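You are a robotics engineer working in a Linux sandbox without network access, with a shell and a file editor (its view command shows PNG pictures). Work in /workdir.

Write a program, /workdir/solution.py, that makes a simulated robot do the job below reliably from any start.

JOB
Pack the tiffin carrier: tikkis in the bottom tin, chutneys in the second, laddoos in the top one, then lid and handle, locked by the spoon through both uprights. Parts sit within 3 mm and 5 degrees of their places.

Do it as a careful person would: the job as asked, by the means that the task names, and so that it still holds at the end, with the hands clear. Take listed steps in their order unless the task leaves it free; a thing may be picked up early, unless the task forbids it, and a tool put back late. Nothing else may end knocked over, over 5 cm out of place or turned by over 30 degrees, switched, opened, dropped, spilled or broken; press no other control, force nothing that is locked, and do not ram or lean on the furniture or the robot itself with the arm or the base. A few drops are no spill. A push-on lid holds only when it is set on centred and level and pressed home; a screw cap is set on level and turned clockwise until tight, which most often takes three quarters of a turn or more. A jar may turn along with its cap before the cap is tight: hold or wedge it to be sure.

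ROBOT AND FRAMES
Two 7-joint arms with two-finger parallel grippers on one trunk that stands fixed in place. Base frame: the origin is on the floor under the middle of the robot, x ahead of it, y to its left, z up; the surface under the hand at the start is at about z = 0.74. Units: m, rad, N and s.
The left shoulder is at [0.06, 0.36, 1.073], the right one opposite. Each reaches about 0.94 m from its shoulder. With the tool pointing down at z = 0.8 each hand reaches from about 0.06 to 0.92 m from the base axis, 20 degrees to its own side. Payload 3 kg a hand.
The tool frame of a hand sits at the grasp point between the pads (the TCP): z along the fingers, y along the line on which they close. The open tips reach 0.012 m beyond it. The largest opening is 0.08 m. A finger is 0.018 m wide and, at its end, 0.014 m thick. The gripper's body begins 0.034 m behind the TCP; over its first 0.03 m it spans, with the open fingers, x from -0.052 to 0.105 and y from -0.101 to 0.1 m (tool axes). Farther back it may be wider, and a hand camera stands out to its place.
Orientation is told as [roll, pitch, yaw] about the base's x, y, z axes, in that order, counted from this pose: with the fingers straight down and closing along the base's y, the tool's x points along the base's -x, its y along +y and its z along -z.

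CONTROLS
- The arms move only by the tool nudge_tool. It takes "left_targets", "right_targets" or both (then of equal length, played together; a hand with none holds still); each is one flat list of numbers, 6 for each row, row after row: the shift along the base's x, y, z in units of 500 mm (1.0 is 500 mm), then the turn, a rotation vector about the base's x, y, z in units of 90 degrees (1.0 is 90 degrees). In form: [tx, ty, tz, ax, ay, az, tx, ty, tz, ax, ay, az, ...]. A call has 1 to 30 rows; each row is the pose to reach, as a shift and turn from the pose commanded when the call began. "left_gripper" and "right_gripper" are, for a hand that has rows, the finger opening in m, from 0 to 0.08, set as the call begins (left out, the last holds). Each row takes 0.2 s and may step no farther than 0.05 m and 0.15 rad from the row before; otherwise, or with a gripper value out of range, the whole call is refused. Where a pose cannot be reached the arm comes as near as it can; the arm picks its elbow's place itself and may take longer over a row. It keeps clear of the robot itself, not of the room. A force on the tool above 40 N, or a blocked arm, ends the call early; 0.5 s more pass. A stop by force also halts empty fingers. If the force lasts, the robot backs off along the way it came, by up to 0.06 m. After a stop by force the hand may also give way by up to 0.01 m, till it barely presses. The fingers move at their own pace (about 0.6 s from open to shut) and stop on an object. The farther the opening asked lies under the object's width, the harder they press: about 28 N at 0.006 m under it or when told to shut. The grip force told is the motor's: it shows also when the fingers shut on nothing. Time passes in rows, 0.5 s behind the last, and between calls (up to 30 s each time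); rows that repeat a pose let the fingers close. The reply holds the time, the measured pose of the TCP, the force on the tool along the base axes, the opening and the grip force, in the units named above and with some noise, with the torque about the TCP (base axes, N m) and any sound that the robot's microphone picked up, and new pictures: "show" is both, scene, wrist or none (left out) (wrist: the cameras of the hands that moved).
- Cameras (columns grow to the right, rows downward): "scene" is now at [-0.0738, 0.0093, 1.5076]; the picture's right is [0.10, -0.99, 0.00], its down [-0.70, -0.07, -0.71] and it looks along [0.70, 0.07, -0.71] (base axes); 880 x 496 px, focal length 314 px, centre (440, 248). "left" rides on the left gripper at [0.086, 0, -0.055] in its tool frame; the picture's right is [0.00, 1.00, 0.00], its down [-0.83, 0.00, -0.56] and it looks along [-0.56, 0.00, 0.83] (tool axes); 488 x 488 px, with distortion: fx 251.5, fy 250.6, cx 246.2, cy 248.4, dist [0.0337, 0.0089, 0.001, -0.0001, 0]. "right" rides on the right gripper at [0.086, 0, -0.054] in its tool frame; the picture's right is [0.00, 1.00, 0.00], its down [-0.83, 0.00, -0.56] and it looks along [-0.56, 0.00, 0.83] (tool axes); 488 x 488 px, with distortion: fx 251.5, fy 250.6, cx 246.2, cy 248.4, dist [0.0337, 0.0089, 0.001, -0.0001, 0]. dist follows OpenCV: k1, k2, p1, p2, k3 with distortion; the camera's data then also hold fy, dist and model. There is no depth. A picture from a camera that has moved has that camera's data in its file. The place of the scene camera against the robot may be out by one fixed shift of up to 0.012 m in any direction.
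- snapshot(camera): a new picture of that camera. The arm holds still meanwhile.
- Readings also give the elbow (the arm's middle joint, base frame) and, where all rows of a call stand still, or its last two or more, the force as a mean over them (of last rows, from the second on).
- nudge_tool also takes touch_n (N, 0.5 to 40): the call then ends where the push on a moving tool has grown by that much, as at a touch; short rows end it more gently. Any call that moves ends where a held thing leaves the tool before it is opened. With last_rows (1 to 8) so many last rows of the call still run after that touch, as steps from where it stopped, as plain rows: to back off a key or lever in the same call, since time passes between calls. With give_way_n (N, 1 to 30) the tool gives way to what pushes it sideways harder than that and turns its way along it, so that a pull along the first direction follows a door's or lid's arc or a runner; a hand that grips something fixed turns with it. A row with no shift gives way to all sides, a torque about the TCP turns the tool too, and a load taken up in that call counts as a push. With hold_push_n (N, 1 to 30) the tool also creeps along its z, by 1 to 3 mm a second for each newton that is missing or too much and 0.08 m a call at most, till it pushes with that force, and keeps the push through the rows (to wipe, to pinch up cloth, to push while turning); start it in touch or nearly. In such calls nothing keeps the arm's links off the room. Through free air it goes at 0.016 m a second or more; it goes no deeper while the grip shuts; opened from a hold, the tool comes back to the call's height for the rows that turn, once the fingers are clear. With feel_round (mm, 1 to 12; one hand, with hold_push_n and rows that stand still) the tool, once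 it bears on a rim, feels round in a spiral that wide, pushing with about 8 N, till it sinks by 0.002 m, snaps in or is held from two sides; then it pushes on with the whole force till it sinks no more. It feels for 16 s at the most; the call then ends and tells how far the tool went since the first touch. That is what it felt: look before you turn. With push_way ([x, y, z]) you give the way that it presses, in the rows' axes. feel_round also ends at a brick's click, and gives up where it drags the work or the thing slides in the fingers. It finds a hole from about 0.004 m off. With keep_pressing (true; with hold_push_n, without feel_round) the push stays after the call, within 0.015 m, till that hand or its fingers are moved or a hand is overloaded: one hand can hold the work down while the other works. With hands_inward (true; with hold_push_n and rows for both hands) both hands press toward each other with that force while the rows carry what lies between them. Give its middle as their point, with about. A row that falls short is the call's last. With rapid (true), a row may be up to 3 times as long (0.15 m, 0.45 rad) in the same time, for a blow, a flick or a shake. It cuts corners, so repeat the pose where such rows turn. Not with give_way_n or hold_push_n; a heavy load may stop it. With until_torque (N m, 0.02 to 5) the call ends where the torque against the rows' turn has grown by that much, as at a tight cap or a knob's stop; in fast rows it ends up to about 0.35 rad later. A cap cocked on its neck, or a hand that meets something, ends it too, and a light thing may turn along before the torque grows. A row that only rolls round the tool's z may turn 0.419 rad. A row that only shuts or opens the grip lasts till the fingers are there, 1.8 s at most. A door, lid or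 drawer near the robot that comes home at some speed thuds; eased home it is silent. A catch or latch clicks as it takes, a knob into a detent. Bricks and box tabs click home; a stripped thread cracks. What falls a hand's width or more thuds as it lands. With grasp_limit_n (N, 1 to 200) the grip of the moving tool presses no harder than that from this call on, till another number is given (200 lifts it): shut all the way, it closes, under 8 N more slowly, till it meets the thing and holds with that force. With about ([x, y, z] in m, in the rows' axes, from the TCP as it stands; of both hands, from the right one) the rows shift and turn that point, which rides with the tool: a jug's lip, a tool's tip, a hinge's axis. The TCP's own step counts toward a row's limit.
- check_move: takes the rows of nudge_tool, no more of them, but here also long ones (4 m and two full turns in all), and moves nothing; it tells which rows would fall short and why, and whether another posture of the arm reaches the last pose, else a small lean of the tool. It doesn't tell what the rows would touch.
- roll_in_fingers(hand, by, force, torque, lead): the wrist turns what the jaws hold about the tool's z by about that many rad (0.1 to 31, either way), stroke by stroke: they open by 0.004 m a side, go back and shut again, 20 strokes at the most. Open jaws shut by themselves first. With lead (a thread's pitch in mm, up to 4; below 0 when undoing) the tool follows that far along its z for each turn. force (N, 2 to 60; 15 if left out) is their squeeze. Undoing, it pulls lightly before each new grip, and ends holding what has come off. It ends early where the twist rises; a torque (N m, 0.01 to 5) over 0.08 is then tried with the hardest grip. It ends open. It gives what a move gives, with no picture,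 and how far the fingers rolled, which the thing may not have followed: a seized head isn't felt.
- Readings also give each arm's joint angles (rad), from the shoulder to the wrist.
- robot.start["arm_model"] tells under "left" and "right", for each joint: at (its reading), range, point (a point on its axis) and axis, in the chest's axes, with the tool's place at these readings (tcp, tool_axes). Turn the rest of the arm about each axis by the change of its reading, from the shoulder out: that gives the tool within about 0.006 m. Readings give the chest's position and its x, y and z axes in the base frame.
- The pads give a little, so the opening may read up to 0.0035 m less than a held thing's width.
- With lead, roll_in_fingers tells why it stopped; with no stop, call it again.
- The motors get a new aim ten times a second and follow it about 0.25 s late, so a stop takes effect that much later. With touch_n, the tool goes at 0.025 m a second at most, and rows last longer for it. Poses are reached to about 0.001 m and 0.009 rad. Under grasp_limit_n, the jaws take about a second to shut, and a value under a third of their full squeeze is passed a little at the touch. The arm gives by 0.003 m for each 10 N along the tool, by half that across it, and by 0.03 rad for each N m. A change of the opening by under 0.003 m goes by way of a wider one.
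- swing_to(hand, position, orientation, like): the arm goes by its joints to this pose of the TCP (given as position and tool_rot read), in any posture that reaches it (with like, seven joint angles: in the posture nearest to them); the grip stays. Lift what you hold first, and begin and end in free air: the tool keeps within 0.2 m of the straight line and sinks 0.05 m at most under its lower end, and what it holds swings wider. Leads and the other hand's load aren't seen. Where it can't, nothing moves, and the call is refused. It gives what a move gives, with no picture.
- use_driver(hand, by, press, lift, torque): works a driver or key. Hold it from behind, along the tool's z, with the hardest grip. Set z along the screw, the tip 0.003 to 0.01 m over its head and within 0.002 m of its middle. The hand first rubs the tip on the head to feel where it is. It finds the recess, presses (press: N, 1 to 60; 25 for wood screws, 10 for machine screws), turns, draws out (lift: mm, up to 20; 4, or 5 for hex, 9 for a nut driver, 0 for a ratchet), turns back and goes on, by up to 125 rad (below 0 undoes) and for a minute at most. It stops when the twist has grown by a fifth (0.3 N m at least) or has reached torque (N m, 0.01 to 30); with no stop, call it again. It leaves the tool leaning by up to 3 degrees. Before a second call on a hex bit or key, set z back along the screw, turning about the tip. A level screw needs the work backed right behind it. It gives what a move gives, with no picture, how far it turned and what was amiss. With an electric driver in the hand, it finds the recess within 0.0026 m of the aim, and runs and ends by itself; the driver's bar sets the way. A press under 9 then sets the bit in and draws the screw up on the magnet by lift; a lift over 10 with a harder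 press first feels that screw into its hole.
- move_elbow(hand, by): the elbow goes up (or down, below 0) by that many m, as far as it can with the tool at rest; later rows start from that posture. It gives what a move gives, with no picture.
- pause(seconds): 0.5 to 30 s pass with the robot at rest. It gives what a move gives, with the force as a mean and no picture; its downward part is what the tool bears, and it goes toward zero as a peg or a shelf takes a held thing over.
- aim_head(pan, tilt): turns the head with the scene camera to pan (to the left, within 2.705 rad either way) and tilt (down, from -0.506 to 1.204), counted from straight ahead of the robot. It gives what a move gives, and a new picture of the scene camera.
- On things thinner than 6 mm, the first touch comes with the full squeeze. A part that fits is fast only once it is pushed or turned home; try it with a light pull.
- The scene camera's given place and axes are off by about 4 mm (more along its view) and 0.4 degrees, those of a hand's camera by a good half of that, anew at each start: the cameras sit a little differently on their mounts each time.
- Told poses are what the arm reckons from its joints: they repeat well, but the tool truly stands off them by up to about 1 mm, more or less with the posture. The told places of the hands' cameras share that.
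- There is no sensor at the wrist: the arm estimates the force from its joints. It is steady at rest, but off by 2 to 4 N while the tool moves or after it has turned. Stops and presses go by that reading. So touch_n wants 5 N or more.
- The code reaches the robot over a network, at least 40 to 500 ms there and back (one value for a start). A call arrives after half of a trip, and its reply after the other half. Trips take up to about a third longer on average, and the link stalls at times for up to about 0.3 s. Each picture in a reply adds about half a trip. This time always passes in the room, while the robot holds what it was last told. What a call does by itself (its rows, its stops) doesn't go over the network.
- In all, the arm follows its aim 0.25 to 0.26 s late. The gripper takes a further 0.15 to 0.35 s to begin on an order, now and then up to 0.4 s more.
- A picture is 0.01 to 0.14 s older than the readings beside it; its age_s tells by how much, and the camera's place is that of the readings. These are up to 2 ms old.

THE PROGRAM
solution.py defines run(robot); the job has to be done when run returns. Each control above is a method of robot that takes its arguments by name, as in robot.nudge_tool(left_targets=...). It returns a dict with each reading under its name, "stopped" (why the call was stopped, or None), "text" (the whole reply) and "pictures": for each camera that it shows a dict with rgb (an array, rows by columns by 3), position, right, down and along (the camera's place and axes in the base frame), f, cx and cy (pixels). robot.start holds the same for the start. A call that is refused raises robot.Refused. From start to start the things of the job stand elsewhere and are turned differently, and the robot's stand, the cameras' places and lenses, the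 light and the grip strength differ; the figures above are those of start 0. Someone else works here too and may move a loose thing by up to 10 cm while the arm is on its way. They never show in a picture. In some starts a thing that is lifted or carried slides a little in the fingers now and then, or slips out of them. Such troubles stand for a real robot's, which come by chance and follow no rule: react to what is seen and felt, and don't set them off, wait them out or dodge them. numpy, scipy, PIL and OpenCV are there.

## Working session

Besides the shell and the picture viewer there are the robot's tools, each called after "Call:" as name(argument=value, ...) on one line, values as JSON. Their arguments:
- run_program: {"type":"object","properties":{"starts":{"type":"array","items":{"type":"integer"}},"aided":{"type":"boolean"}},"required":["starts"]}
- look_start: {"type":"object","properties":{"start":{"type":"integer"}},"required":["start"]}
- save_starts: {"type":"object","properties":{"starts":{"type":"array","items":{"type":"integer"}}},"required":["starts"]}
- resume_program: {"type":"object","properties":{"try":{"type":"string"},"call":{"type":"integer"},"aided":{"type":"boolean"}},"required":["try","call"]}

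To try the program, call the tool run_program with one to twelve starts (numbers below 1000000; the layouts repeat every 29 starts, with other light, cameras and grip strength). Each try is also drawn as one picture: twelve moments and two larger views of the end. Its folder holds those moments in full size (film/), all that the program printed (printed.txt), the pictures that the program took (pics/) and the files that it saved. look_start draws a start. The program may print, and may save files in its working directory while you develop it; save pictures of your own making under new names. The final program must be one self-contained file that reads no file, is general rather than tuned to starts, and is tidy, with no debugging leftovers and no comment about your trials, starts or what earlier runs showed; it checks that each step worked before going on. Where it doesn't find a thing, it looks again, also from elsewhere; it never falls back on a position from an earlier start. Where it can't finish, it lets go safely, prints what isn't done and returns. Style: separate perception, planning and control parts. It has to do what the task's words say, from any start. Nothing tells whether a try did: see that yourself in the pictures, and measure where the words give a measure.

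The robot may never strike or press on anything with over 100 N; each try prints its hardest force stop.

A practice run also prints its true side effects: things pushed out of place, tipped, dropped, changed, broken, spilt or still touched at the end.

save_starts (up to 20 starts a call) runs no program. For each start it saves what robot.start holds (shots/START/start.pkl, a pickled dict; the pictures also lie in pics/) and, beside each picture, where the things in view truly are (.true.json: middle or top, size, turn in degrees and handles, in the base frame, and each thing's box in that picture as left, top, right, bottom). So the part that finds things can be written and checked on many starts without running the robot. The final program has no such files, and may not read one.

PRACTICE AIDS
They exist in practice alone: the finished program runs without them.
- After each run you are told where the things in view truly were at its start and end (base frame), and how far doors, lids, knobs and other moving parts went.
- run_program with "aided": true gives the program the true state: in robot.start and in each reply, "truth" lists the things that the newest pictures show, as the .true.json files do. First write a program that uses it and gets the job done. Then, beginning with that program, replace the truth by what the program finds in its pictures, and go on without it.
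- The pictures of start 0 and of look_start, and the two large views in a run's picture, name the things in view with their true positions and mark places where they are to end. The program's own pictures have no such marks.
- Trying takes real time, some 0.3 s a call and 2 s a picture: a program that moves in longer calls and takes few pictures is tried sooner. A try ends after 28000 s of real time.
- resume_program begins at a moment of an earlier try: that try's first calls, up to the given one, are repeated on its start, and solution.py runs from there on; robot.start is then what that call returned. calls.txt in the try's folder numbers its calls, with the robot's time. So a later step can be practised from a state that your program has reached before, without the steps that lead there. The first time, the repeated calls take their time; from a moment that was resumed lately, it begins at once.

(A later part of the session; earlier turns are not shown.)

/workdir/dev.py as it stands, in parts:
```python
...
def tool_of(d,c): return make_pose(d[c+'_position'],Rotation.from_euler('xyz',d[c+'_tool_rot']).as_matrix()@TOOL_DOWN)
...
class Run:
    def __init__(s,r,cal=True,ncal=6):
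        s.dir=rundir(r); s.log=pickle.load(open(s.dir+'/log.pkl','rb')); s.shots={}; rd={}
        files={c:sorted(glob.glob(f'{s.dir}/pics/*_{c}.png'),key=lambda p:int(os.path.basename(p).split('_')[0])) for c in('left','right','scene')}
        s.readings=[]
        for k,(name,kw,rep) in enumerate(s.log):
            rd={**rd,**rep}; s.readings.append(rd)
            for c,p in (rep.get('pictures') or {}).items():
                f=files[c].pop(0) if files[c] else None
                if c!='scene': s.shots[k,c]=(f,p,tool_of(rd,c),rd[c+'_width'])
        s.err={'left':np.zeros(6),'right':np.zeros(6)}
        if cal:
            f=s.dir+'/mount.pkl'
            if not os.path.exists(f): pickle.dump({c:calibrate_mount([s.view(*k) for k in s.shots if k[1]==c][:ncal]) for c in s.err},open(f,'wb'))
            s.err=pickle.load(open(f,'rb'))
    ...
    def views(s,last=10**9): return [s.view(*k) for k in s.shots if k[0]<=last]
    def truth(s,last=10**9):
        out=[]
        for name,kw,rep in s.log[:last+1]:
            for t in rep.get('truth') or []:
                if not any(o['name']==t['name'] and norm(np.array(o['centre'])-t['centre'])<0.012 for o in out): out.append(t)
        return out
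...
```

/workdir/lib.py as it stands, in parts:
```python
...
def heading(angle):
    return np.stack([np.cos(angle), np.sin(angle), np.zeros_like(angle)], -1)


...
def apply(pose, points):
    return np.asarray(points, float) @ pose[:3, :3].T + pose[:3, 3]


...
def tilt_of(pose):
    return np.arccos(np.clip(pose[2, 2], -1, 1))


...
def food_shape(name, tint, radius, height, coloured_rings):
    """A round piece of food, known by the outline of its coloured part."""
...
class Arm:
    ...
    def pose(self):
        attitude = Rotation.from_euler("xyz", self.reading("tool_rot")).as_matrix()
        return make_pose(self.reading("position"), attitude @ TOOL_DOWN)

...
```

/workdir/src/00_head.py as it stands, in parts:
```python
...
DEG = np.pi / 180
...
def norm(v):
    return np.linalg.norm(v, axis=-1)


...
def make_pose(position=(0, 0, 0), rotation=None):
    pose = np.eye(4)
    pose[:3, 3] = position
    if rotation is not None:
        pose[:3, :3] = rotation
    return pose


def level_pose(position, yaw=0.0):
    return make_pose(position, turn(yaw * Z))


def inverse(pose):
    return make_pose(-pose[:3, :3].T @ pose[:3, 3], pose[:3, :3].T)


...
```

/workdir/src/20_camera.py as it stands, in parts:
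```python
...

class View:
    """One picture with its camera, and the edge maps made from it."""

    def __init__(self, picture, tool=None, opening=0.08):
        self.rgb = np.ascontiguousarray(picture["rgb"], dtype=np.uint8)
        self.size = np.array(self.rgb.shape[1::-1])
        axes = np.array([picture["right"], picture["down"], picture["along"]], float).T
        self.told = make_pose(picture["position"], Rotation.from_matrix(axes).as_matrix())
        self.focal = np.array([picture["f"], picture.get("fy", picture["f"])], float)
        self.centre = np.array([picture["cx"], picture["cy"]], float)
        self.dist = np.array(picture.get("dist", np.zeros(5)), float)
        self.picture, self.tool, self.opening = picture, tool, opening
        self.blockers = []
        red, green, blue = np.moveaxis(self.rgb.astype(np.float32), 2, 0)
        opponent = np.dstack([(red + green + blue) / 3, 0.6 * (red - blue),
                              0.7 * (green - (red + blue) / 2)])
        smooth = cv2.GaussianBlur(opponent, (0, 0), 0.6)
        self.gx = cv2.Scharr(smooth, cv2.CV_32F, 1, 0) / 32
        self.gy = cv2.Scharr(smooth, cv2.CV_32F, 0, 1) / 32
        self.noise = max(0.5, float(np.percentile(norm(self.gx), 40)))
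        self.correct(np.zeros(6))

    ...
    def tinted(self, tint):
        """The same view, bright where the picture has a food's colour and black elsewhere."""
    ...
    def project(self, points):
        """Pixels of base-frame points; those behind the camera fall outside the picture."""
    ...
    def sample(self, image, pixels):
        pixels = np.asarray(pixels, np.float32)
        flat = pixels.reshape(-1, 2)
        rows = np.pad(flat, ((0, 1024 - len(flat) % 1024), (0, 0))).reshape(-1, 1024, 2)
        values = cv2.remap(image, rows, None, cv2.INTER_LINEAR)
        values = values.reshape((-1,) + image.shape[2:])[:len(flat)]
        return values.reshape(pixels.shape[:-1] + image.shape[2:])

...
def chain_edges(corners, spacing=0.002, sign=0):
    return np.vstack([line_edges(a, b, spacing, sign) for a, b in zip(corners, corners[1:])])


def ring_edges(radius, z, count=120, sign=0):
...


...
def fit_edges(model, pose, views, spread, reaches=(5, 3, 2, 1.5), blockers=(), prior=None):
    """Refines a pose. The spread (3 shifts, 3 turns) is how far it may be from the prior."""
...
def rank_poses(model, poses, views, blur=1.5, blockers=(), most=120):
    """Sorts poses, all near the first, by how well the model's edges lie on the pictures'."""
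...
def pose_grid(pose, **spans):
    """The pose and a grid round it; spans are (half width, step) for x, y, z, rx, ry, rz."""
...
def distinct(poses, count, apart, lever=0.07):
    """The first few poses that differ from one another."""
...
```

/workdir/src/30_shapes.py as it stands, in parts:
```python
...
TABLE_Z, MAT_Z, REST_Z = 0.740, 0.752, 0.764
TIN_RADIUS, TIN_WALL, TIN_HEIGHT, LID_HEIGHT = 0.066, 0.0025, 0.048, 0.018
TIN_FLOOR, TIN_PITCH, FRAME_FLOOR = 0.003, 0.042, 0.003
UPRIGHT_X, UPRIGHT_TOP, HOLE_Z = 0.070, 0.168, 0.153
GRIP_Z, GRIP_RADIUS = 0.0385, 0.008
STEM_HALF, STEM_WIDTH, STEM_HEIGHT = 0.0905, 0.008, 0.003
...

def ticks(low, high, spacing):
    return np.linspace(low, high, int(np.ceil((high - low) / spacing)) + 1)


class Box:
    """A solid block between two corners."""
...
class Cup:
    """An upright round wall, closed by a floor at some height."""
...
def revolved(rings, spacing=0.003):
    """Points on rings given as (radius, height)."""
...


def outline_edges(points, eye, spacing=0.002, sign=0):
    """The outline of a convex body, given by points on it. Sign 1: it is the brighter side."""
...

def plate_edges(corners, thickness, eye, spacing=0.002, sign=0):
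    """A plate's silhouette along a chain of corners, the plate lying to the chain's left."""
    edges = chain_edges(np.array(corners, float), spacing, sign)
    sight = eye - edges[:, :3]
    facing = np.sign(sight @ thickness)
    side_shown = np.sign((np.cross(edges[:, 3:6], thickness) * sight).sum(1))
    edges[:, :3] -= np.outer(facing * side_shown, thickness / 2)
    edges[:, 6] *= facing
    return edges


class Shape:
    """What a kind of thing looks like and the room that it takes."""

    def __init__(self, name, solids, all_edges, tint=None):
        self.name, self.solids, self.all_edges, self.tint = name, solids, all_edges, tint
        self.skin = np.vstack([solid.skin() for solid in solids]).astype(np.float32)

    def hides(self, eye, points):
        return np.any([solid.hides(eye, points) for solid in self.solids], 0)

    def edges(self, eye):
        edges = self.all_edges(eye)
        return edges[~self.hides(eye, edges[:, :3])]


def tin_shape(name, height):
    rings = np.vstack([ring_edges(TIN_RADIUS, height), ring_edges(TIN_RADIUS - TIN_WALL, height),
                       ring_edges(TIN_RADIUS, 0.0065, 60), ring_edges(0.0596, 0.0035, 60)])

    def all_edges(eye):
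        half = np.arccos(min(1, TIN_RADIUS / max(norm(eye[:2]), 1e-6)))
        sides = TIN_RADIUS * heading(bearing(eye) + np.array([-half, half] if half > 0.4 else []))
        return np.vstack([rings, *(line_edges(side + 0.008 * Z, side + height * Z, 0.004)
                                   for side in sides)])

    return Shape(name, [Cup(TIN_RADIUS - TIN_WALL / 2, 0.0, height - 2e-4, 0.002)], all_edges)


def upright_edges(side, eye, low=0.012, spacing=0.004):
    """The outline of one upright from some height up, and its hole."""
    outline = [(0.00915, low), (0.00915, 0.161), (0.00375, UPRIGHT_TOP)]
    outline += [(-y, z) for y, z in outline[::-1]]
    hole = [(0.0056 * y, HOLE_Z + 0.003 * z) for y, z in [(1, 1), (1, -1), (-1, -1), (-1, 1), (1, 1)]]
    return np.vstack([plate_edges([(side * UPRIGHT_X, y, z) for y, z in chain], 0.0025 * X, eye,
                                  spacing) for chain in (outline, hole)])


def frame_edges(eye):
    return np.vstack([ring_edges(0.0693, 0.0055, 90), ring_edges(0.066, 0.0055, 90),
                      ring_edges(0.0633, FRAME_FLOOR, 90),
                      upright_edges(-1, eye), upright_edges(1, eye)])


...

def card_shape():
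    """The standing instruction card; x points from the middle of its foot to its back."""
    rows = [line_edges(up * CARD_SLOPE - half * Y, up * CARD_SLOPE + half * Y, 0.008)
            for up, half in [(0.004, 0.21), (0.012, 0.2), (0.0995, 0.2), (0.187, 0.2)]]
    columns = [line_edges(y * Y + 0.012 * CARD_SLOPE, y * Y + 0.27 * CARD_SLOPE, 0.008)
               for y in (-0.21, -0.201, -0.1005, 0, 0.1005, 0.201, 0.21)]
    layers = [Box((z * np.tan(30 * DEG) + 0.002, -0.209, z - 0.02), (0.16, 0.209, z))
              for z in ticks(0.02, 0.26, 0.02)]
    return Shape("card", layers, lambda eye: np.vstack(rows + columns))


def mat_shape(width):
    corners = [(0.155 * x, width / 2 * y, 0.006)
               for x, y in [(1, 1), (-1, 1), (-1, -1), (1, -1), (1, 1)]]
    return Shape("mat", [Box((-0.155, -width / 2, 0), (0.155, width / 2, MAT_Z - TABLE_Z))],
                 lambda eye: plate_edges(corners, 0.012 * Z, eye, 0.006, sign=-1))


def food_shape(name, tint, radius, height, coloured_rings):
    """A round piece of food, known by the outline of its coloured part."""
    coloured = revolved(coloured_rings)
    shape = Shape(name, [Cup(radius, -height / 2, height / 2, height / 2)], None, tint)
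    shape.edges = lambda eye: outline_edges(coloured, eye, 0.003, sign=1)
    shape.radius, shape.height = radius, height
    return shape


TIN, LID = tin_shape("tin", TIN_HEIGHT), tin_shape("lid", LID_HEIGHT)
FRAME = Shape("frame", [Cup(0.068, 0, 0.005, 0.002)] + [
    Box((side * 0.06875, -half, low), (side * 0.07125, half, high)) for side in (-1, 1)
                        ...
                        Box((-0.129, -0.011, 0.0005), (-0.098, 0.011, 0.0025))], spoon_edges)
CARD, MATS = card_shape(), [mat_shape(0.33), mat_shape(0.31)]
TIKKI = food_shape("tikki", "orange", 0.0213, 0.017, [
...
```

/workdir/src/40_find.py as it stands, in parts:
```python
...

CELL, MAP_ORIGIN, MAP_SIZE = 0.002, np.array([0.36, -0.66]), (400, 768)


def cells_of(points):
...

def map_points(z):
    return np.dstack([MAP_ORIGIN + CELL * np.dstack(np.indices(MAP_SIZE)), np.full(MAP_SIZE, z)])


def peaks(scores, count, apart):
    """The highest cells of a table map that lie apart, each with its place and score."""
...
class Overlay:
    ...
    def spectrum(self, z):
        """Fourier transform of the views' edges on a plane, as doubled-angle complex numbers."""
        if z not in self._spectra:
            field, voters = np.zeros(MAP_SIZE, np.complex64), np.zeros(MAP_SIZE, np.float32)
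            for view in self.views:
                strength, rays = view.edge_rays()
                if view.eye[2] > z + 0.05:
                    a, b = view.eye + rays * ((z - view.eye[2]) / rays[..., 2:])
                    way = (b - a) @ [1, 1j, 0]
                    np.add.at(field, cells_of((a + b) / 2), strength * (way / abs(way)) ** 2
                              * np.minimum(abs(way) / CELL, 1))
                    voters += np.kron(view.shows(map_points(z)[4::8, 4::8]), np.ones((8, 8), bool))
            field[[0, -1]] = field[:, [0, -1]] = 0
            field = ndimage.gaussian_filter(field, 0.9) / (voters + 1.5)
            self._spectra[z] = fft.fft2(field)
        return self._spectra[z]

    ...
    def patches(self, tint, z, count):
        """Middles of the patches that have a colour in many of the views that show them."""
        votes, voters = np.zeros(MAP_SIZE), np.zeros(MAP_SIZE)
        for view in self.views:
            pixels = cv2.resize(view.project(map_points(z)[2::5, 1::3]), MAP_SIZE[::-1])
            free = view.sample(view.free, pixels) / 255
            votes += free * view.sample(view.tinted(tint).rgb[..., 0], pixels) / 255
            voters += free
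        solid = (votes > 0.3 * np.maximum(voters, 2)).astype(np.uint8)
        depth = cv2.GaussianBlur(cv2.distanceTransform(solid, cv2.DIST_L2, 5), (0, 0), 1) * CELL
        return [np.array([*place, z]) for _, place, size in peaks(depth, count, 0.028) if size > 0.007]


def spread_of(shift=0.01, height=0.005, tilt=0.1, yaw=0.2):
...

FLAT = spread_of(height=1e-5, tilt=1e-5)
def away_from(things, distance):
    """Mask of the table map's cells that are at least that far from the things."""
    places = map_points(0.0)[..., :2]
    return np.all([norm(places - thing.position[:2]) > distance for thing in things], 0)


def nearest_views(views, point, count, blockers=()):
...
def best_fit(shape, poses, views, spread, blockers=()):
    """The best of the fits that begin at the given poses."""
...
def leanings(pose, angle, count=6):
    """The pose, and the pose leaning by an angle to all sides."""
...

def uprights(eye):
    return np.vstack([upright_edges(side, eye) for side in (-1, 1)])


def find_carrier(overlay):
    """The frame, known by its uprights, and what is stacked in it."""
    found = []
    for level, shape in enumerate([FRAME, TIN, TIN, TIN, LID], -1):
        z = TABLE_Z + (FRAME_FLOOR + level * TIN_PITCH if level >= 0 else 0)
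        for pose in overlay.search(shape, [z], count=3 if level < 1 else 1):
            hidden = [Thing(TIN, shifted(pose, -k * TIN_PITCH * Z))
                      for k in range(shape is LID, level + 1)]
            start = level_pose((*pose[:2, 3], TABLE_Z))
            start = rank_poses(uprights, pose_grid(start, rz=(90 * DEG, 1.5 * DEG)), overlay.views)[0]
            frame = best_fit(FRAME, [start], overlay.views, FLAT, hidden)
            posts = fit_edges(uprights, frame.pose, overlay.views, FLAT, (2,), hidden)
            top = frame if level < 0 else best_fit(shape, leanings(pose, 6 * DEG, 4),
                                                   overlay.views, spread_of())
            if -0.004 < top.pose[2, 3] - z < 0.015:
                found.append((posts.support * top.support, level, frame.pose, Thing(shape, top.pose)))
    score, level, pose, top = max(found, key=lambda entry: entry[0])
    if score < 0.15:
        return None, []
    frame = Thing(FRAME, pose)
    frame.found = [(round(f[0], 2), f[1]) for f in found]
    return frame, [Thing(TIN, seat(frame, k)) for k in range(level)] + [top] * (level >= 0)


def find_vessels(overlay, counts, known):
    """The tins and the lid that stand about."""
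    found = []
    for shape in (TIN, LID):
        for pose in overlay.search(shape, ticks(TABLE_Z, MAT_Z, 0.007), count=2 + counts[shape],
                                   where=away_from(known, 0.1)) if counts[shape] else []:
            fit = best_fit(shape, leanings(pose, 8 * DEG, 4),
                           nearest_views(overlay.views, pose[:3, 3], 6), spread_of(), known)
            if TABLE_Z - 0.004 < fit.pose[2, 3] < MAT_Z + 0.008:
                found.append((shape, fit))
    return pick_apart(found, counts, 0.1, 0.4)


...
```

```bash
cd /workdir && python3 - <<'EOF'
p='/workdir/dev.py'; s=open(p).read()
s=s.replace("if c!='scene': s.shots[k,c]=(f,p,tool_of(rd,c),rd[c+'_width'])",
"if c!='scene':\n                    told=camera_pose(p)\n                    if k==0: s.mount[c]=inverse(tool_of(rd,c))@told\n                    s.shots[k,c]=(f,p,told@inverse(s.mount[c]),rd[c+'_width'])").replace("s.readings=[]","s.readings=[]; s.mount={}")
open(p,'w').write(s)
p='/workdir/src/20_camera.py'; s=open(p).read()
s=s.replace('''        axes = np.array([picture["right"], picture["down"], picture["along"]], float).T
        self.told = make_pose(picture["position"], Rotation.from_matrix(axes).as_matrix())
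''','''        self.told = camera_pose(picture)
''').replace('''class View:
''','''def camera_pose(picture):
    axes = np.array([picture["right"], picture["down"], picture["along"]], float).T
    return make_pose(picture["position"], Rotation.from_matrix(axes).as_matrix())


class View:
''')
s=s.replace('''        rows = np.pad(flat, ((0, 1024 - len(flat) % 1024), (0, 0))).reshape(-1, 1024, 2)
''','''        rows = np.zeros((len(flat) // 512 + 1, 512, 2), np.float32)
        rows.reshape(-1, 2)[:len(flat)] = flat
''')
open(p,'w').write(s)
p='/workdir/src/00_head.py'; s=open(p).read()
s=s.replace("    return np.linalg.norm(v, axis=-1)","    return np.sqrt(np.einsum(\"...i,...i\", v, v))")
open(p,'w').write(s)
p='/workdir/src/30_shapes.py'; s=open(p).read()
s=s.replace('''    rings = np.vstack([ring_edges(TIN_RADIUS, height), ring_edges(TIN_RADIUS - TIN_WALL, height),
                       ring_edges(TIN_RADIUS, 0.0065, 60), ring_edges(0.0596, 0.0035, 60)])
''','''    rim = height - 0.0008
    rings = np.vstack([ring_edges(0.0659, rim, sign=1), ring_edges(0.0637, rim, sign=-1),
                       ring_edges(TIN_RADIUS, 0.006, 60), ring_edges(0.0596, TIN_FLOOR, 60, sign=1)])
''').replace("0.0, height - 2e-4, 0.002)]","0.0, rim - 2e-4, 0.002)]")
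s=s.replace('''def upright_edges(side, eye, low=0.012, spacing=0.004):
    """The outline of one upright from some height up, and its hole."""
    outline = [(0.00915, low), (0.00915, 0.161), (0.00375, UPRIGHT_TOP)]
    outline += [(-y, z) for y, z in outline[::-1]]
    hole = [(0.0056 * y, HOLE_Z + 0.003 * z) for y, z in [(1, 1), (1, -1), (-1, -1), (-1, 1), (1, 1)]]
    return np.vstack([plate_edges([(side * UPRIGHT_X, y, z) for y, z in chain], 0.0025 * X, eye,
                                  spacing) for chain in (outline, hole)])


def frame_edges(eye):
    return np.vstack([ring_edges(0.0693, 0.0055, 90), ring_edges(0.066, 0.0055, 90),
                      ring_edges(0.0633, FRAME_FLOOR, 90),
                      upright_edges(-1, eye), upright_edges(1, eye)])
''','@@FRAME@@')
a=s.index("def plate_edges"); b=s.index("class Shape")
s=s[:a]+'''def plate_model(chains, thickness, spacing=0.002, sign=0):
    """A plate's silhouette as a function of the eye; the plate lies to the chains' left."""
    middle = np.vstack([chain_edges(np.array(chain, float), spacing, sign) for chain in chains])
    outward = np.cross(middle[:, 3:6], thickness)

    def silhouette(eye):
        sight, edges = eye - middle[:, :3], middle.copy()
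        facing = np.sign(sight @ thickness)
        edges[:, :3] -= np.outer(facing * np.sign((outward * sight).sum(1)), thickness / 2)
        edges[:, 6] *= facing
        return edges

    return silhouette


'''+s[b:]
a=s.index("@@FRAME@@"); b=s.index("def card_shape")
s=s[:a]+'''def uprights_model(low=0.012, spacing=0.004, sides=(-1, 1)):
    """The uprights from some height up, with their holes."""
    outline = [(0.00915, low), (0.00915, 0.161), (0.00375, UPRIGHT_TOP)]
    outline += [(-y, z) for y, z in outline[::-1]]
    hole = CLOCKWISE * (0.0056, 0.003) + (0, HOLE_Z)
    return plate_model([[(side * UPRIGHT_X, y, z) for y, z in chain]
                        for chain in (outline, hole) for side in sides], 0.0025 * X, spacing)


def frame_shape():
    rings = np.vstack([ring_edges(0.0693, 0.0055, 90), ring_edges(0.066, 0.0055, 90),
                       ring_edges(0.0633, FRAME_FLOOR, 90)])
    posts = [Box((side * 0.06875, -half, low), (side * 0.07125, half, high)) for side in (-1, 1)
             for half, low, high in [(0.009, 0, 0.150), (0.009, 0.156, 0.161),
                                     (0.0037, 0.160, UPRIGHT_TOP)]]
    return Shape("frame", [Cup(0.068, 0, 0.005, 0.002), *posts],
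                 lambda eye: np.vstack([rings, UPRIGHTS(eye)]))


def handle_shape():
    quarter = np.array([(0.080, 0.011), (0.0788, 0.0138), (0.076, 0.015)])
    outline = np.vstack([quarter, quarter[::-1] * (-1, 1), -quarter, quarter[::-1] * (1, -1),
                         quarter[:1]])
    slots = [CLOCKWISE * (0.0024, 0.0104) + (side * UPRIGHT_X, 0) for side in (-1, 1)]
    plate = plate_model([[(x, y, 0.00125) for x, y in chain] for chain in (outline, *slots)],
                        0.0025 * Z)
    grip = revolved([(GRIP_RADIUS, -0.045), (GRIP_RADIUS, 0.045)], 0.002)[:, ::-1] + GRIP_Z * Z
    solids = [Box((-0.067, -0.015, 0), (0.067, 0.015, 0.0025)),
              Box((-0.045, -0.0056, GRIP_Z - 0.0056), (0.045, 0.0056, GRIP_Z + 0.0056)),
              *(Box((side * 0.073, -0.012, 0), (side * 0.079, 0.012, 0.0025)) for side in (-1, 1))]
    return Shape("handle", solids, lambda eye: np.vstack([plate(eye), outline_edges(grip, eye)]))


def spoon_shape():
    """The spoon; its origin is under the middle of the stem, and x points to the tip."""
    side = np.array([(0.002 - STEM_HALF, -STEM_WIDTH / 2), (STEM_HALF - 0.008, -STEM_WIDTH / 2),
                     (STEM_HALF, -0.0015)])
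    stem = plate_model([[(x, y, STEM_HEIGHT / 2) for x, y in [*side, *side[::-1] * (1, -1)]]],
                       STEM_HEIGHT * Z)
    bowl = revolved([(0.023, STEM_HEIGHT), (0.0225, 0.001), (0.016, -0.0025), (0.003, -0.005)])
    bowl = bowl * (1, 0.71, 1) - (STEM_HALF + 0.023) * X

    def all_edges(eye):
        outline = outline_edges(bowl, eye)
        return np.vstack([stem(eye), outline[outline[:, 0] < -STEM_HALF - 0.002]])

    return Shape("spoon", [Box((-STEM_HALF, -0.004, 0), (STEM_HALF - 0.008, 0.004, STEM_HEIGHT)),
                           Box((-0.129, -0.011, 0.0005), (-0.098, 0.011, 0.0025))], all_edges)


'''+s[b:]
a=s.index("def mat_shape"); b=s.index("def food_shape")
s=s[:a]+'''def mat_shape(width):
    outline = [(0.155 * x, width / 2 * y, 0.006) for x, y in CLOCKWISE[::-1]]
    return Shape("mat", [Box((-0.155, -width / 2, 0), (0.155, width / 2, MAT_Z - TABLE_Z))],
                 plate_model([outline], 0.012 * Z, 0.006, sign=-1))


'''+s[b:]
a=s.index("FRAME = Shape"); b=s.index("CARD, MATS")
s=s[:a]+'''UPRIGHTS = uprights_model()
FRAME, HANDLE, SPOON = frame_shape(), handle_shape(), spoon_shape()
'''+s[b:]
s=s.replace("\n\n\ndef ticks","\nCLOCKWISE = np.array([(1, 1), (1, -1), (-1, -1), (-1, 1), (1, 1)])\n\n\ndef ticks")
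open(p,'w').write(s)
p='/workdir/src/40_find.py'; s=open(p).read()
s=s.replace('''def uprights(eye):
    return np.vstack([upright_edges(side, eye) for side in (-1, 1)])


''','').replace("(uprights,","(UPRIGHTS,")
s=s.replace('''def map_points(z):
    return np.dstack([MAP_ORIGIN + CELL * np.dstack(np.indices(MAP_SIZE)), np.full(MAP_SIZE, z)])


''','').replace("(400, 768)\n","(400, 768)\nMAP_POINTS = np.dstack([MAP_ORIGIN + CELL * np.dstack(np.indices(MAP_SIZE)), np.zeros(MAP_SIZE)])\n")
s=s.replace("map_points(z)[4::8, 4::8]","MAP_POINTS[4::8, 4::8] + z * Z").replace("map_points(z)[2::5, 1::3]","MAP_POINTS[2::5, 1::3] + z * Z").replace("map_points(0.0)","MAP_POINTS")
s=s.replace('''            fit = best_fit(shape, leanings(pose, 8 * DEG, 4),
                           nearest_views(overlay.views, pose[:3, 3], 6), spread_of(), known)
''','''            fit = fit_vessel(shape, pose, nearest_views(overlay.views, pose[:3, 3], 6), known)
''').replace('''def find_carrier(''','''def fit_vessel(shape, pose, views, blockers=()):
    """A tin or the lid near a pose, upright or leaning."""
    grid = pose_grid(pose, x=(0.009, 0.003), y=(0.009, 0.003), z=(0.012, 0.004),
                     rx=(10 * DEG, 5 * DEG), ry=(10 * DEG, 5 * DEG))
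    starts = distinct(rank_poses(shape.edges, grid, views, most=60), 3, 0.006)
    return best_fit(shape, [pose, *starts], views, spread_of(), blockers)


def find_carrier(''').replace('''best_fit(shape, leanings(pose, 6 * DEG, 4),
                                                   overlay.views, spread_of())''','''fit_vessel(shape, pose, views)''')
s=s.replace('''            start = level_pose((*pose[:2, 3], TABLE_Z))
            start = rank_poses(UPRIGHTS, pose_grid(start, rz=(90 * DEG, 1.5 * DEG)), overlay.views)[0]
            frame = best_fit(FRAME, [start], overlay.views, FLAT, hidden)
            posts = fit_edges(UPRIGHTS, frame.pose, overlay.views, FLAT, (2,), hidden)
''','''            views = nearest_views(overlay.views, pose[:3, 3], 8)
            start = level_pose((*pose[:2, 3], TABLE_Z))
            start = rank_poses(UPRIGHTS, pose_grid(start, rz=(90 * DEG, 1.5 * DEG)), views)[0]
            frame = best_fit(FRAME, [start], views, FLAT, hidden)
            posts = fit_edges(UPRIGHTS, frame.pose, views, FLAT, (2,), hidden)
            if posts.support < 0.3:
                continue
''')
open(p,'w').write(s)
EOF
./build.sh; rm runs/006*/mount.pkl; python3 t3.py 0 2 5 10 11 > o1.txt & python3 t3.py 13 17 18 21 25 > o2.txt; wait; cat o1.txt o2.txt | sed -e 's/| mat[^|]*//g; s/| card[^|]*//; s/| hand[^|]*//; s/| spoon[^|]*//'
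```

```text
--- 0 20 [4.5 9.  7.5 3.8 7.5] [(0.57, -1)]
fram 0.5,-0.4,-0.0 t0/0 dy-0.1  | tin 1.1,-0.3,-0.6 t0/0 s0.72 | tin 0.4,0.1,-0.8 t0/0 s0.70 | tin 1.0,-0.3,-0.6 t0/0 s0.63 | lid -0.2,0.2,-0.6 t0/0 s0.57 | ladd 0.2,0.4,1.2 t6/0 s0.97 | ladd 1.0,0.8,1.0 t5/0 s0.96 | tikk 1.0,0.9,1.3 t12/0 s0.93 | ladd 0.4,-0.2,1.0 t6/0 s0.93 | ladd 0.8,0.2,-0.2 t3/0 s0.92 | tikk 1.1,0.3,0.7 t13/0 s0.89 | tikk 1.3,1.1,2.1 t13/0 s0.88 | tama 1.2,-0.3,-3.0 t1/0 s0.84 | tikk 0.7,0.7,2.0 t9/0 s0.84 | mint 0.3,-0.5,-1.1 t8/0 s0.82
--- 2 20 [ 3.7 10.   7.5  4.5  7.8] [(0.54, -1)]
fram 0.1,0.1,-0.0 t0/0 dy0.0  | tin 1.6,-1.1,0.5 t9/10 s0.63 | tin 1.9,-0.4,-0.0 t0/0 s0.63 | tin 0.8,-0.6,0.9 t1/0 s0.53 | lid 0.8,-1.2,1.0 t1/0 s0.52 | ladd 0.3,-0.4,1.4 t17/0 s0.95 | ladd 0.1,-0.2,1.4 t16/0 s0.94 | tikk 0.3,0.2,1.0 t14/21 s0.94 | tikk 0.1,0.9,3.2 t10/0 s0.94 | ladd -0.1,-0.1,1.6 t17/0 s0.92 | ladd 0.4,-0.0,1.2 t11/0 s0.91 | tikk 0.5,0.1,1.7 t9/0 s0.89 | mint -0.4,-0.7,-0.1 t9/0 s0.83 | tama 0.1,-0.9,0.4 t10/0 s0.83 | tikk 0.8,-0.3,-0.5 t27/31 s0.78
--- 5 20 [3.9 8.3 6.5 3.9 7.8] [(0.49, -1)]
fram 1.0,-1.0,-0.0 t0/0 dy-0.4  | tin -1.1,-0.3,-0.6 t0/0 s0.73 | tin -0.5,0.4,-0.7 t0/0 s0.66 | tin -0.0,-0.2,-0.8 t0/0 s0.58 | lid -1.1,0.5,-1.0 t0/0 s0.58 | ladd 1.1,-0.9,1.6 t9/0 s0.95 | ladd 0.6,-0.7,1.3 t10/0 s0.94 | ladd 0.6,-0.3,1.2 t13/0 s0.93 | tikk 0.6,-0.8,2.6 t7/0 s0.92 | tikk 1.1,-0.5,2.4 t6/0 s0.91 | tikk 1.1,0.0,2.6 t8/0 s0.90 | ladd 0.6,-0.5,0.8 t14/0 s0.87 | mint 1.7,-0.6,-3.0 t1/0 s0.82 | tikk 0.7,-0.7,3.0 t13/0 s0.79 | tama 1.6,-1.4,-3.1 t1/0 s0.77
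--- 10 20 [2.9 6.2 6.3 3.6 6.3] [(0.41, -1)]
fram 0.2,-0.7,0.0 t0/0 dy-0.6  | tin 0.8,-0.4,-0.5 t0/0 s0.75 | tin 0.2,-0.4,-0.3 t0/0 s0.74 | tin 0.2,-0.9,-0.1 t0/0 s0.64 | lid 0.7,-1.1,-0.2 t0/0 s0.60 | ladd 0.2,0.7,0.5 t11/0 s0.92 | ladd 0.1,0.8,0.5 t17/0 s0.91 | tikk 0.4,1.0,2.2 t7/0 s0.91 | tikk 0.4,0.8,-1.5 t23/31 s0.90 | ladd 0.1,1.0,0.5 t12/0 s0.87 | ladd -0.0,-0.1,1.7 t21/0 s0.86 | tikk 0.2,0.7,2.6 t7/0 s0.84 | tikk 0.0,0.0,1.9 t9/0 s0.84 | tama -1.9,-0.3,-0.7 t27/28 s0.77 | mint -0.9,-0.0,-0.1 t9/0 s0.77
--- 11 20 [2.8 6.5 7.5 4.3 7.2] [(0.55, -1)]
fram 0.7,-0.6,-0.0 t0/0 dy0.5  | tin 0.7,-0.5,-0.3 t0/0 s0.74 | tin 0.2,0.3,-0.2 t0/0 s0.71 | tin 1.2,-0.3,-0.4 t0/0 s0.62 | lid 0.5,0.3,-0.1 t0/0 s0.55 | ladd 0.2,0.2,2.0 t14/0 s0.95 | ladd 0.5,0.0,1.4 t12/0 s0.93 | ladd 0.5,-0.2,1.5 t16/0 s0.92 | tikk 0.6,0.1,1.7 t11/0 s0.91 | tikk 0.7,0.2,3.7 t11/0 s0.90 | tikk 0.9,0.3,2.6 t9/0 s0.88 | tikk 0.9,-0.0,2.3 t6/0 s0.86 | mint -0.3,-0.9,-0.3 t9/0 s0.85 | ladd 0.5,0.1,-0.3 t76/71 s0.80 | tama -0.3,-1.1,0.2 t10/0 s0.79
--- 13 20 [4.  9.  9.1 4.  9.6] [(0.49, -1)]
fram 0.4,-0.1,-0.0 t0/0 dy-0.1  | tin 0.1,-0.2,-0.1 t0/0 s0.69 | tin -0.1,0.0,0.4 t0/0 s0.68 | tin -0.1,0.1,-0.0 t0/0 s0.60 | lid -0.6,-0.0,0.9 t10/11 s0.55 | ladd 0.1,0.0,1.6 t13/0 s0.95 | ladd 0.8,0.7,1.5 t12/0 s0.95 | tikk 0.6,-0.3,-0.7 t17/25 s0.93 | ladd 0.7,0.5,1.2 t17/0 s0.93 | ladd 0.8,0.6,1.3 t17/0 s0.93 | tikk 1.4,-0.0,2.1 t9/0 s0.92 | tikk 0.8,-0.1,3.4 t9/0 s0.89 | tikk 0.8,-0.3,-0.9 t13/0 s0.88 | tama -1.2,-0.2,1.1 t11/0 s0.88 | mint -0.3,-0.9,0.3 t9/0 s0.86
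--- 17 20 [4.1 7.9 9.2 4.5 8.2] [(0.59, -1)]
fram -0.1,0.1,0.0 t0/0 dy-0.2  | tin 0.9,0.1,-0.6 t0/0 s0.74 | tin 0.3,0.3,-0.1 t0/0 s0.69 | tin 0.5,0.1,-0.2 t0/0 s0.66 | lid 0.9,-0.3,-0.7 t0/0 s0.59 | ladd 0.3,0.4,0.5 t3/0 s0.95 | ladd -0.2,0.6,1.1 t3/0 s0.92 | ladd 1.0,0.4,0.3 t7/0 s0.91 | tikk 0.1,0.1,3.2 t13/0 s0.89 | tikk 1.3,1.4,2.3 t10/0 s0.89 | ladd 1.0,1.1,0.7 t7/0 s0.88 | tikk 0.8,1.0,-0.2 t24/35 s0.88 | tama -0.1,0.7,-1.4 t1/0 s0.84 | tikk 0.6,0.9,1.8 t8/0 s0.83 | mint -0.5,0.5,0.0 t9/0 s0.80
--- 18 20 [2.9 8.5 6.  3.7 7.3] [(0.51, -1)]
fram -0.4,-0.2,-0.0 t0/0 dy0.3  | tin -0.2,0.2,-0.4 t0/0 s0.69 | tin -0.2,0.3,-0.2 t0/0 s0.67 | tin -0.3,-0.7,-0.6 t0/0 s0.58 | lid -0.0,-0.8,-0.7 t8/9 s0.57 | tikk 0.5,0.6,-0.1 t15/26 s0.93 | tikk 0.9,0.3,0.5 t25/32 s0.90 | ladd 0.7,0.7,1.2 t6/0 s0.90 | ladd 0.9,0.6,0.9 t4/0 s0.88 | tikk 0.4,0.3,0.1 t25/33 s0.86 | ladd 0.9,0.6,0.8 t5/0 s0.85 | tikk 0.9,0.9,1.5 t6/0 s0.83 | tama -0.1,-0.0,-2.4 t1/0 s0.81 | mint 0.3,0.2,-1.4 t6/0 s0.81 | ladd 0.3,-0.0,-0.4 t76/70 s0.64
--- 21 20 [3.8 7.5 5.8 3.9 8. ] [(0.53, -1)]
fram 0.1,-0.3,-0.0 t0/0 dy0.1  | tin 0.6,0.3,-0.5 t0/0 s0.59 | tin 0.1,-0.7,-0.3 t0/0 s0.59 | tin 0.1,0.1,-0.4 t1/0 s0.54 | lid -0.0,-0.1,-1.2 t1/0 s0.49 | ladd 0.8,-0.3,1.1 t6/0 s0.91 | ladd 1.2,-0.4,0.9 t14/0 s0.91 | ladd 1.0,-0.4,1.0 t4/0 s0.90 | tikk 0.8,-0.1,1.5 t7/0 s0.89 | tikk 1.2,0.1,1.0 t11/0 s0.88 | ladd 0.8,0.0,1.3 t4/0 s0.86 | tikk 0.9,0.0,0.8 t19/21 s0.86 | tikk 1.0,-0.0,1.8 t5/0 s0.85 | mint 0.3,0.3,-1.1 t8/0 s0.83 | tama 1.0,-0.4,-2.5 t25/26 s0.82
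--- 25 20 [2.8 7.1 6.  4.  6.3] [(0.52, -1)]
fram 0.0,-0.7,0.0 t0/0 dy0.2  | tin -0.2,-1.1,-0.6 t0/0 s0.61 | tin 0.5,-0.7,-0.6 t0/0 s0.60 | tin 0.1,-1.4,-0.9 t1/0 s0.54 | lid -0.8,-1.7,-1.0 t1/0 s0.49 | ladd 0.0,0.0,0.5 t13/0 s0.95 | tikk 0.2,0.2,1.9 t12/0 s0.94 | tikk 0.3,0.3,1.3 t10/0 s0.92 | ladd 0.0,-0.0,0.5 t15/0 s0.92 | ladd -0.0,-0.2,0.1 t15/0 s0.90 | tikk 0.4,0.1,1.6 t8/0 s0.89 | tikk -0.1,-0.8,-0.6 t30/33 s0.87 | ladd -0.2,-1.2,-0.2 t76/71 s0.83 | mint -0.9,-1.3,-0.6 t10/0 s0.82 | tama -0.2,-0.5,-0.9 t10/0 s0.77
```

```bash
cd /workdir && cat > t8.py <<'EOF'
from dev import *
C={'t':[],'c':[],'l':[]}
for s in (0,2,10,13,21):
    R=Run(f'6/{s}'); V=[v for v in R.views() if v.side=='right']
    for t in R.truth():
        k={'fried tikki':'t','mint chutney':'c','tamarind chutney':'c','laddoo':'l'}.get(t['name'])
        if k and t['tilt']==0:
            c=np.array([*t['centre'][:2],t['foot_top_z'][0]+{'t':.0085,'c':.016,'l':.0163}[k]]); tint={'m':'green','t':'red'}.get(t['name'][0],'orange')
            C[k].append((c,[v.tinted(tint) for v in nearest_views(V,c,4)]))
def ev(k,rings):
    sh=food_shape('x',None,.02,.02,rings)
    E=np.array([np.r_[(f.pose[:3,3]-c)*1e3,f.pose[0,2]/DEG,tilt_of(f.pose)/DEG,f.support] for c,V in C[k] for f in [fit_edges(sh.edges,make_pose(c),V,spread_of(tilt=.3,yaw=1e-3))]])
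    return f"{E.mean(0).round(2)} {E[:,:4].std(0).round(1)}"
for r,lo in [(.025,.007),(.025,.010),(.0245,.007),(.0245,.010),(.024,.007),(.024,.010),(.0245,.005)]: print('c',r,lo,ev('c',[(r,lo),(r,.016)]))
for R_,p,h in [(.0213,2,.0085),(.0213,2.5,.0085),(.022,2,.0085),(.022,2.5,.0085),(.022,3.5,.0085),(.0225,2.5,.008)]:
    a=np.arange(-75,76,15)*DEG; print('t',R_,p,h,ev('t',np.c_[R_*np.cos(a)**(2/p),h*np.sign(a)*abs(np.sin(a))**(2/p)]))
for R_,lo in [(.0165,-10),(.0165,-22),(.017,-10),(.0168,-16),(.0165,2)]: print('l',R_,lo,ev('l',R_*heading(np.arange(lo,90,12)*DEG)[:,:2]))
EOF
python3 t8.py
```

```text
c 0.025 0.007 [ 0.26 -0.17 -1.23  5.11  6.28  0.85] [0.7 0.5 1.3 3.9]
c 0.025 0.01 [ 0.12 -0.2  -1.26  4.1   5.16  0.91] [0.5 0.5 0.7 1.4]
c 0.0245 0.007 [ 0.05 -0.27 -0.53  4.08  6.16  0.88] [0.7 0.4 1.2 3.5]
c 0.0245 0.01 [ 0.2  -0.21 -0.91  2.36  3.83  0.92] [0.5 0.4 0.5 1.7]
c 0.024 0.007 [ 0.13 -0.23 -0.06  3.33  6.01  0.89] [0.5 0.4 0.9 3.5]
c 0.024 0.01 [ 0.34 -0.14 -0.62  0.65  2.86  0.89] [0.6 0.4 0.5 1.8]
c 0.0245 0.005 [-0.16 -0.25  0.03  6.52  7.46  0.86] [0.7 0.5 1.3 3.9]
t 0.0213 2 0.0085 [ 0.63  0.42  2.31 -3.98  8.09  0.86] [0.5 0.4 1.5 2.6]
t 0.0213 2.5 0.0085 [ 0.69  0.44  1.79 -2.96  7.66  0.87] [0.5 0.4 1.3 2.9]
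t 0.022 2 0.0085 [ 0.85  0.52  0.94 -1.22  8.68  0.84] [0.4 0.5 1.2 3.9]
t 0.022 2.5 0.0085 [0.92 0.45 0.5  0.78 8.25 0.85] [0.4 0.5 1.  3.9]
t 0.022 3.5 0.0085 [ 0.86  0.28 -0.11  1.16  7.31  0.82] [0.5 0.7 1.1 6.2]
t 0.0225 2.5 0.008 [ 1.27  0.38 -0.29  3.92  8.88  0.74] [0.5 0.7 1.4 5.2]
l 0.0165 -10 [0.52 0.24 0.6  7.98 9.93 0.92] [0.4 0.5 0.6 5.4]
l 0.0165 -22 [ 0.54  0.23  0.66 15.78 19.96  0.91] [0.4 0.5 0.6 8. ]
l 0.017 -10 [ 0.53  0.16 -0.44 15.09 16.58  0.9 ] [0.4 0.5 0.5 5.5]
l 0.0168 -16 [ 0.55  0.16 -0.01 16.81 18.83  0.91] [0.4 0.5 0.5 6.5]
l 0.0165 2 [ 0.54  0.3   0.43 -1.28  8.7   0.91] [0.5 0.5 0.7 3.4]
```

```bash
cd /workdir && cat > t9.py <<'EOF'
from dev import *
import warnings; warnings.simplefilter('ignore')
ims=[]
for s,(x,y,yaw) in [(0,(.7094,-.2857,6.9)),(17,(.7173,-.0698,-2.0)),(2,(.7619,-.1627,-1.6))]:
    R=Run(f'6/{s}'); M=level_pose((x,y,0.764),yaw*DEG); res=.0004
    gx,gy=np.meshgrid(np.arange(.15,0,-res),np.arange(.1,-.18,-res),indexing='ij'); P=apply(M,np.dstack([gx,gy,0*gx]))
    v=nearest_views(R.views(),apply(M,[.08,-.04,0]),1)[0]; im=np.ascontiguousarray(v.sample(v.rgb,v.project(P))[...,::-1])
    for t in np.arange(-160,101,20): cv2.line(im,(round((100-t)/.4),0),(round((100-t)/.4),8),(0,255,255)); cv2.putText(im,str(t),(round((100-t)/.4)-12,20),0,.35,(0,255,255))
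    for t in np.arange(0,150,20): cv2.line(im,(0,round((150-t)/.4)),(8,round((150-t)/.4)),(0,255,255)); cv2.putText(im,str(t),(10,round((150-t)/.4)+3),0,.35,(0,255,255))
    ims.append(im)
ims.append(np.hstack([cv2.imread('runs/005_start1/pics/051_right.png')[100:475,80:430],cv2.imread('runs/005_start1/pics/049_right.png')[100:475,80:430]]))
cv2.imwrite('v/a.png',grid(ims,2))
EOF
python3 t9.py
```

```text
(no output)
```

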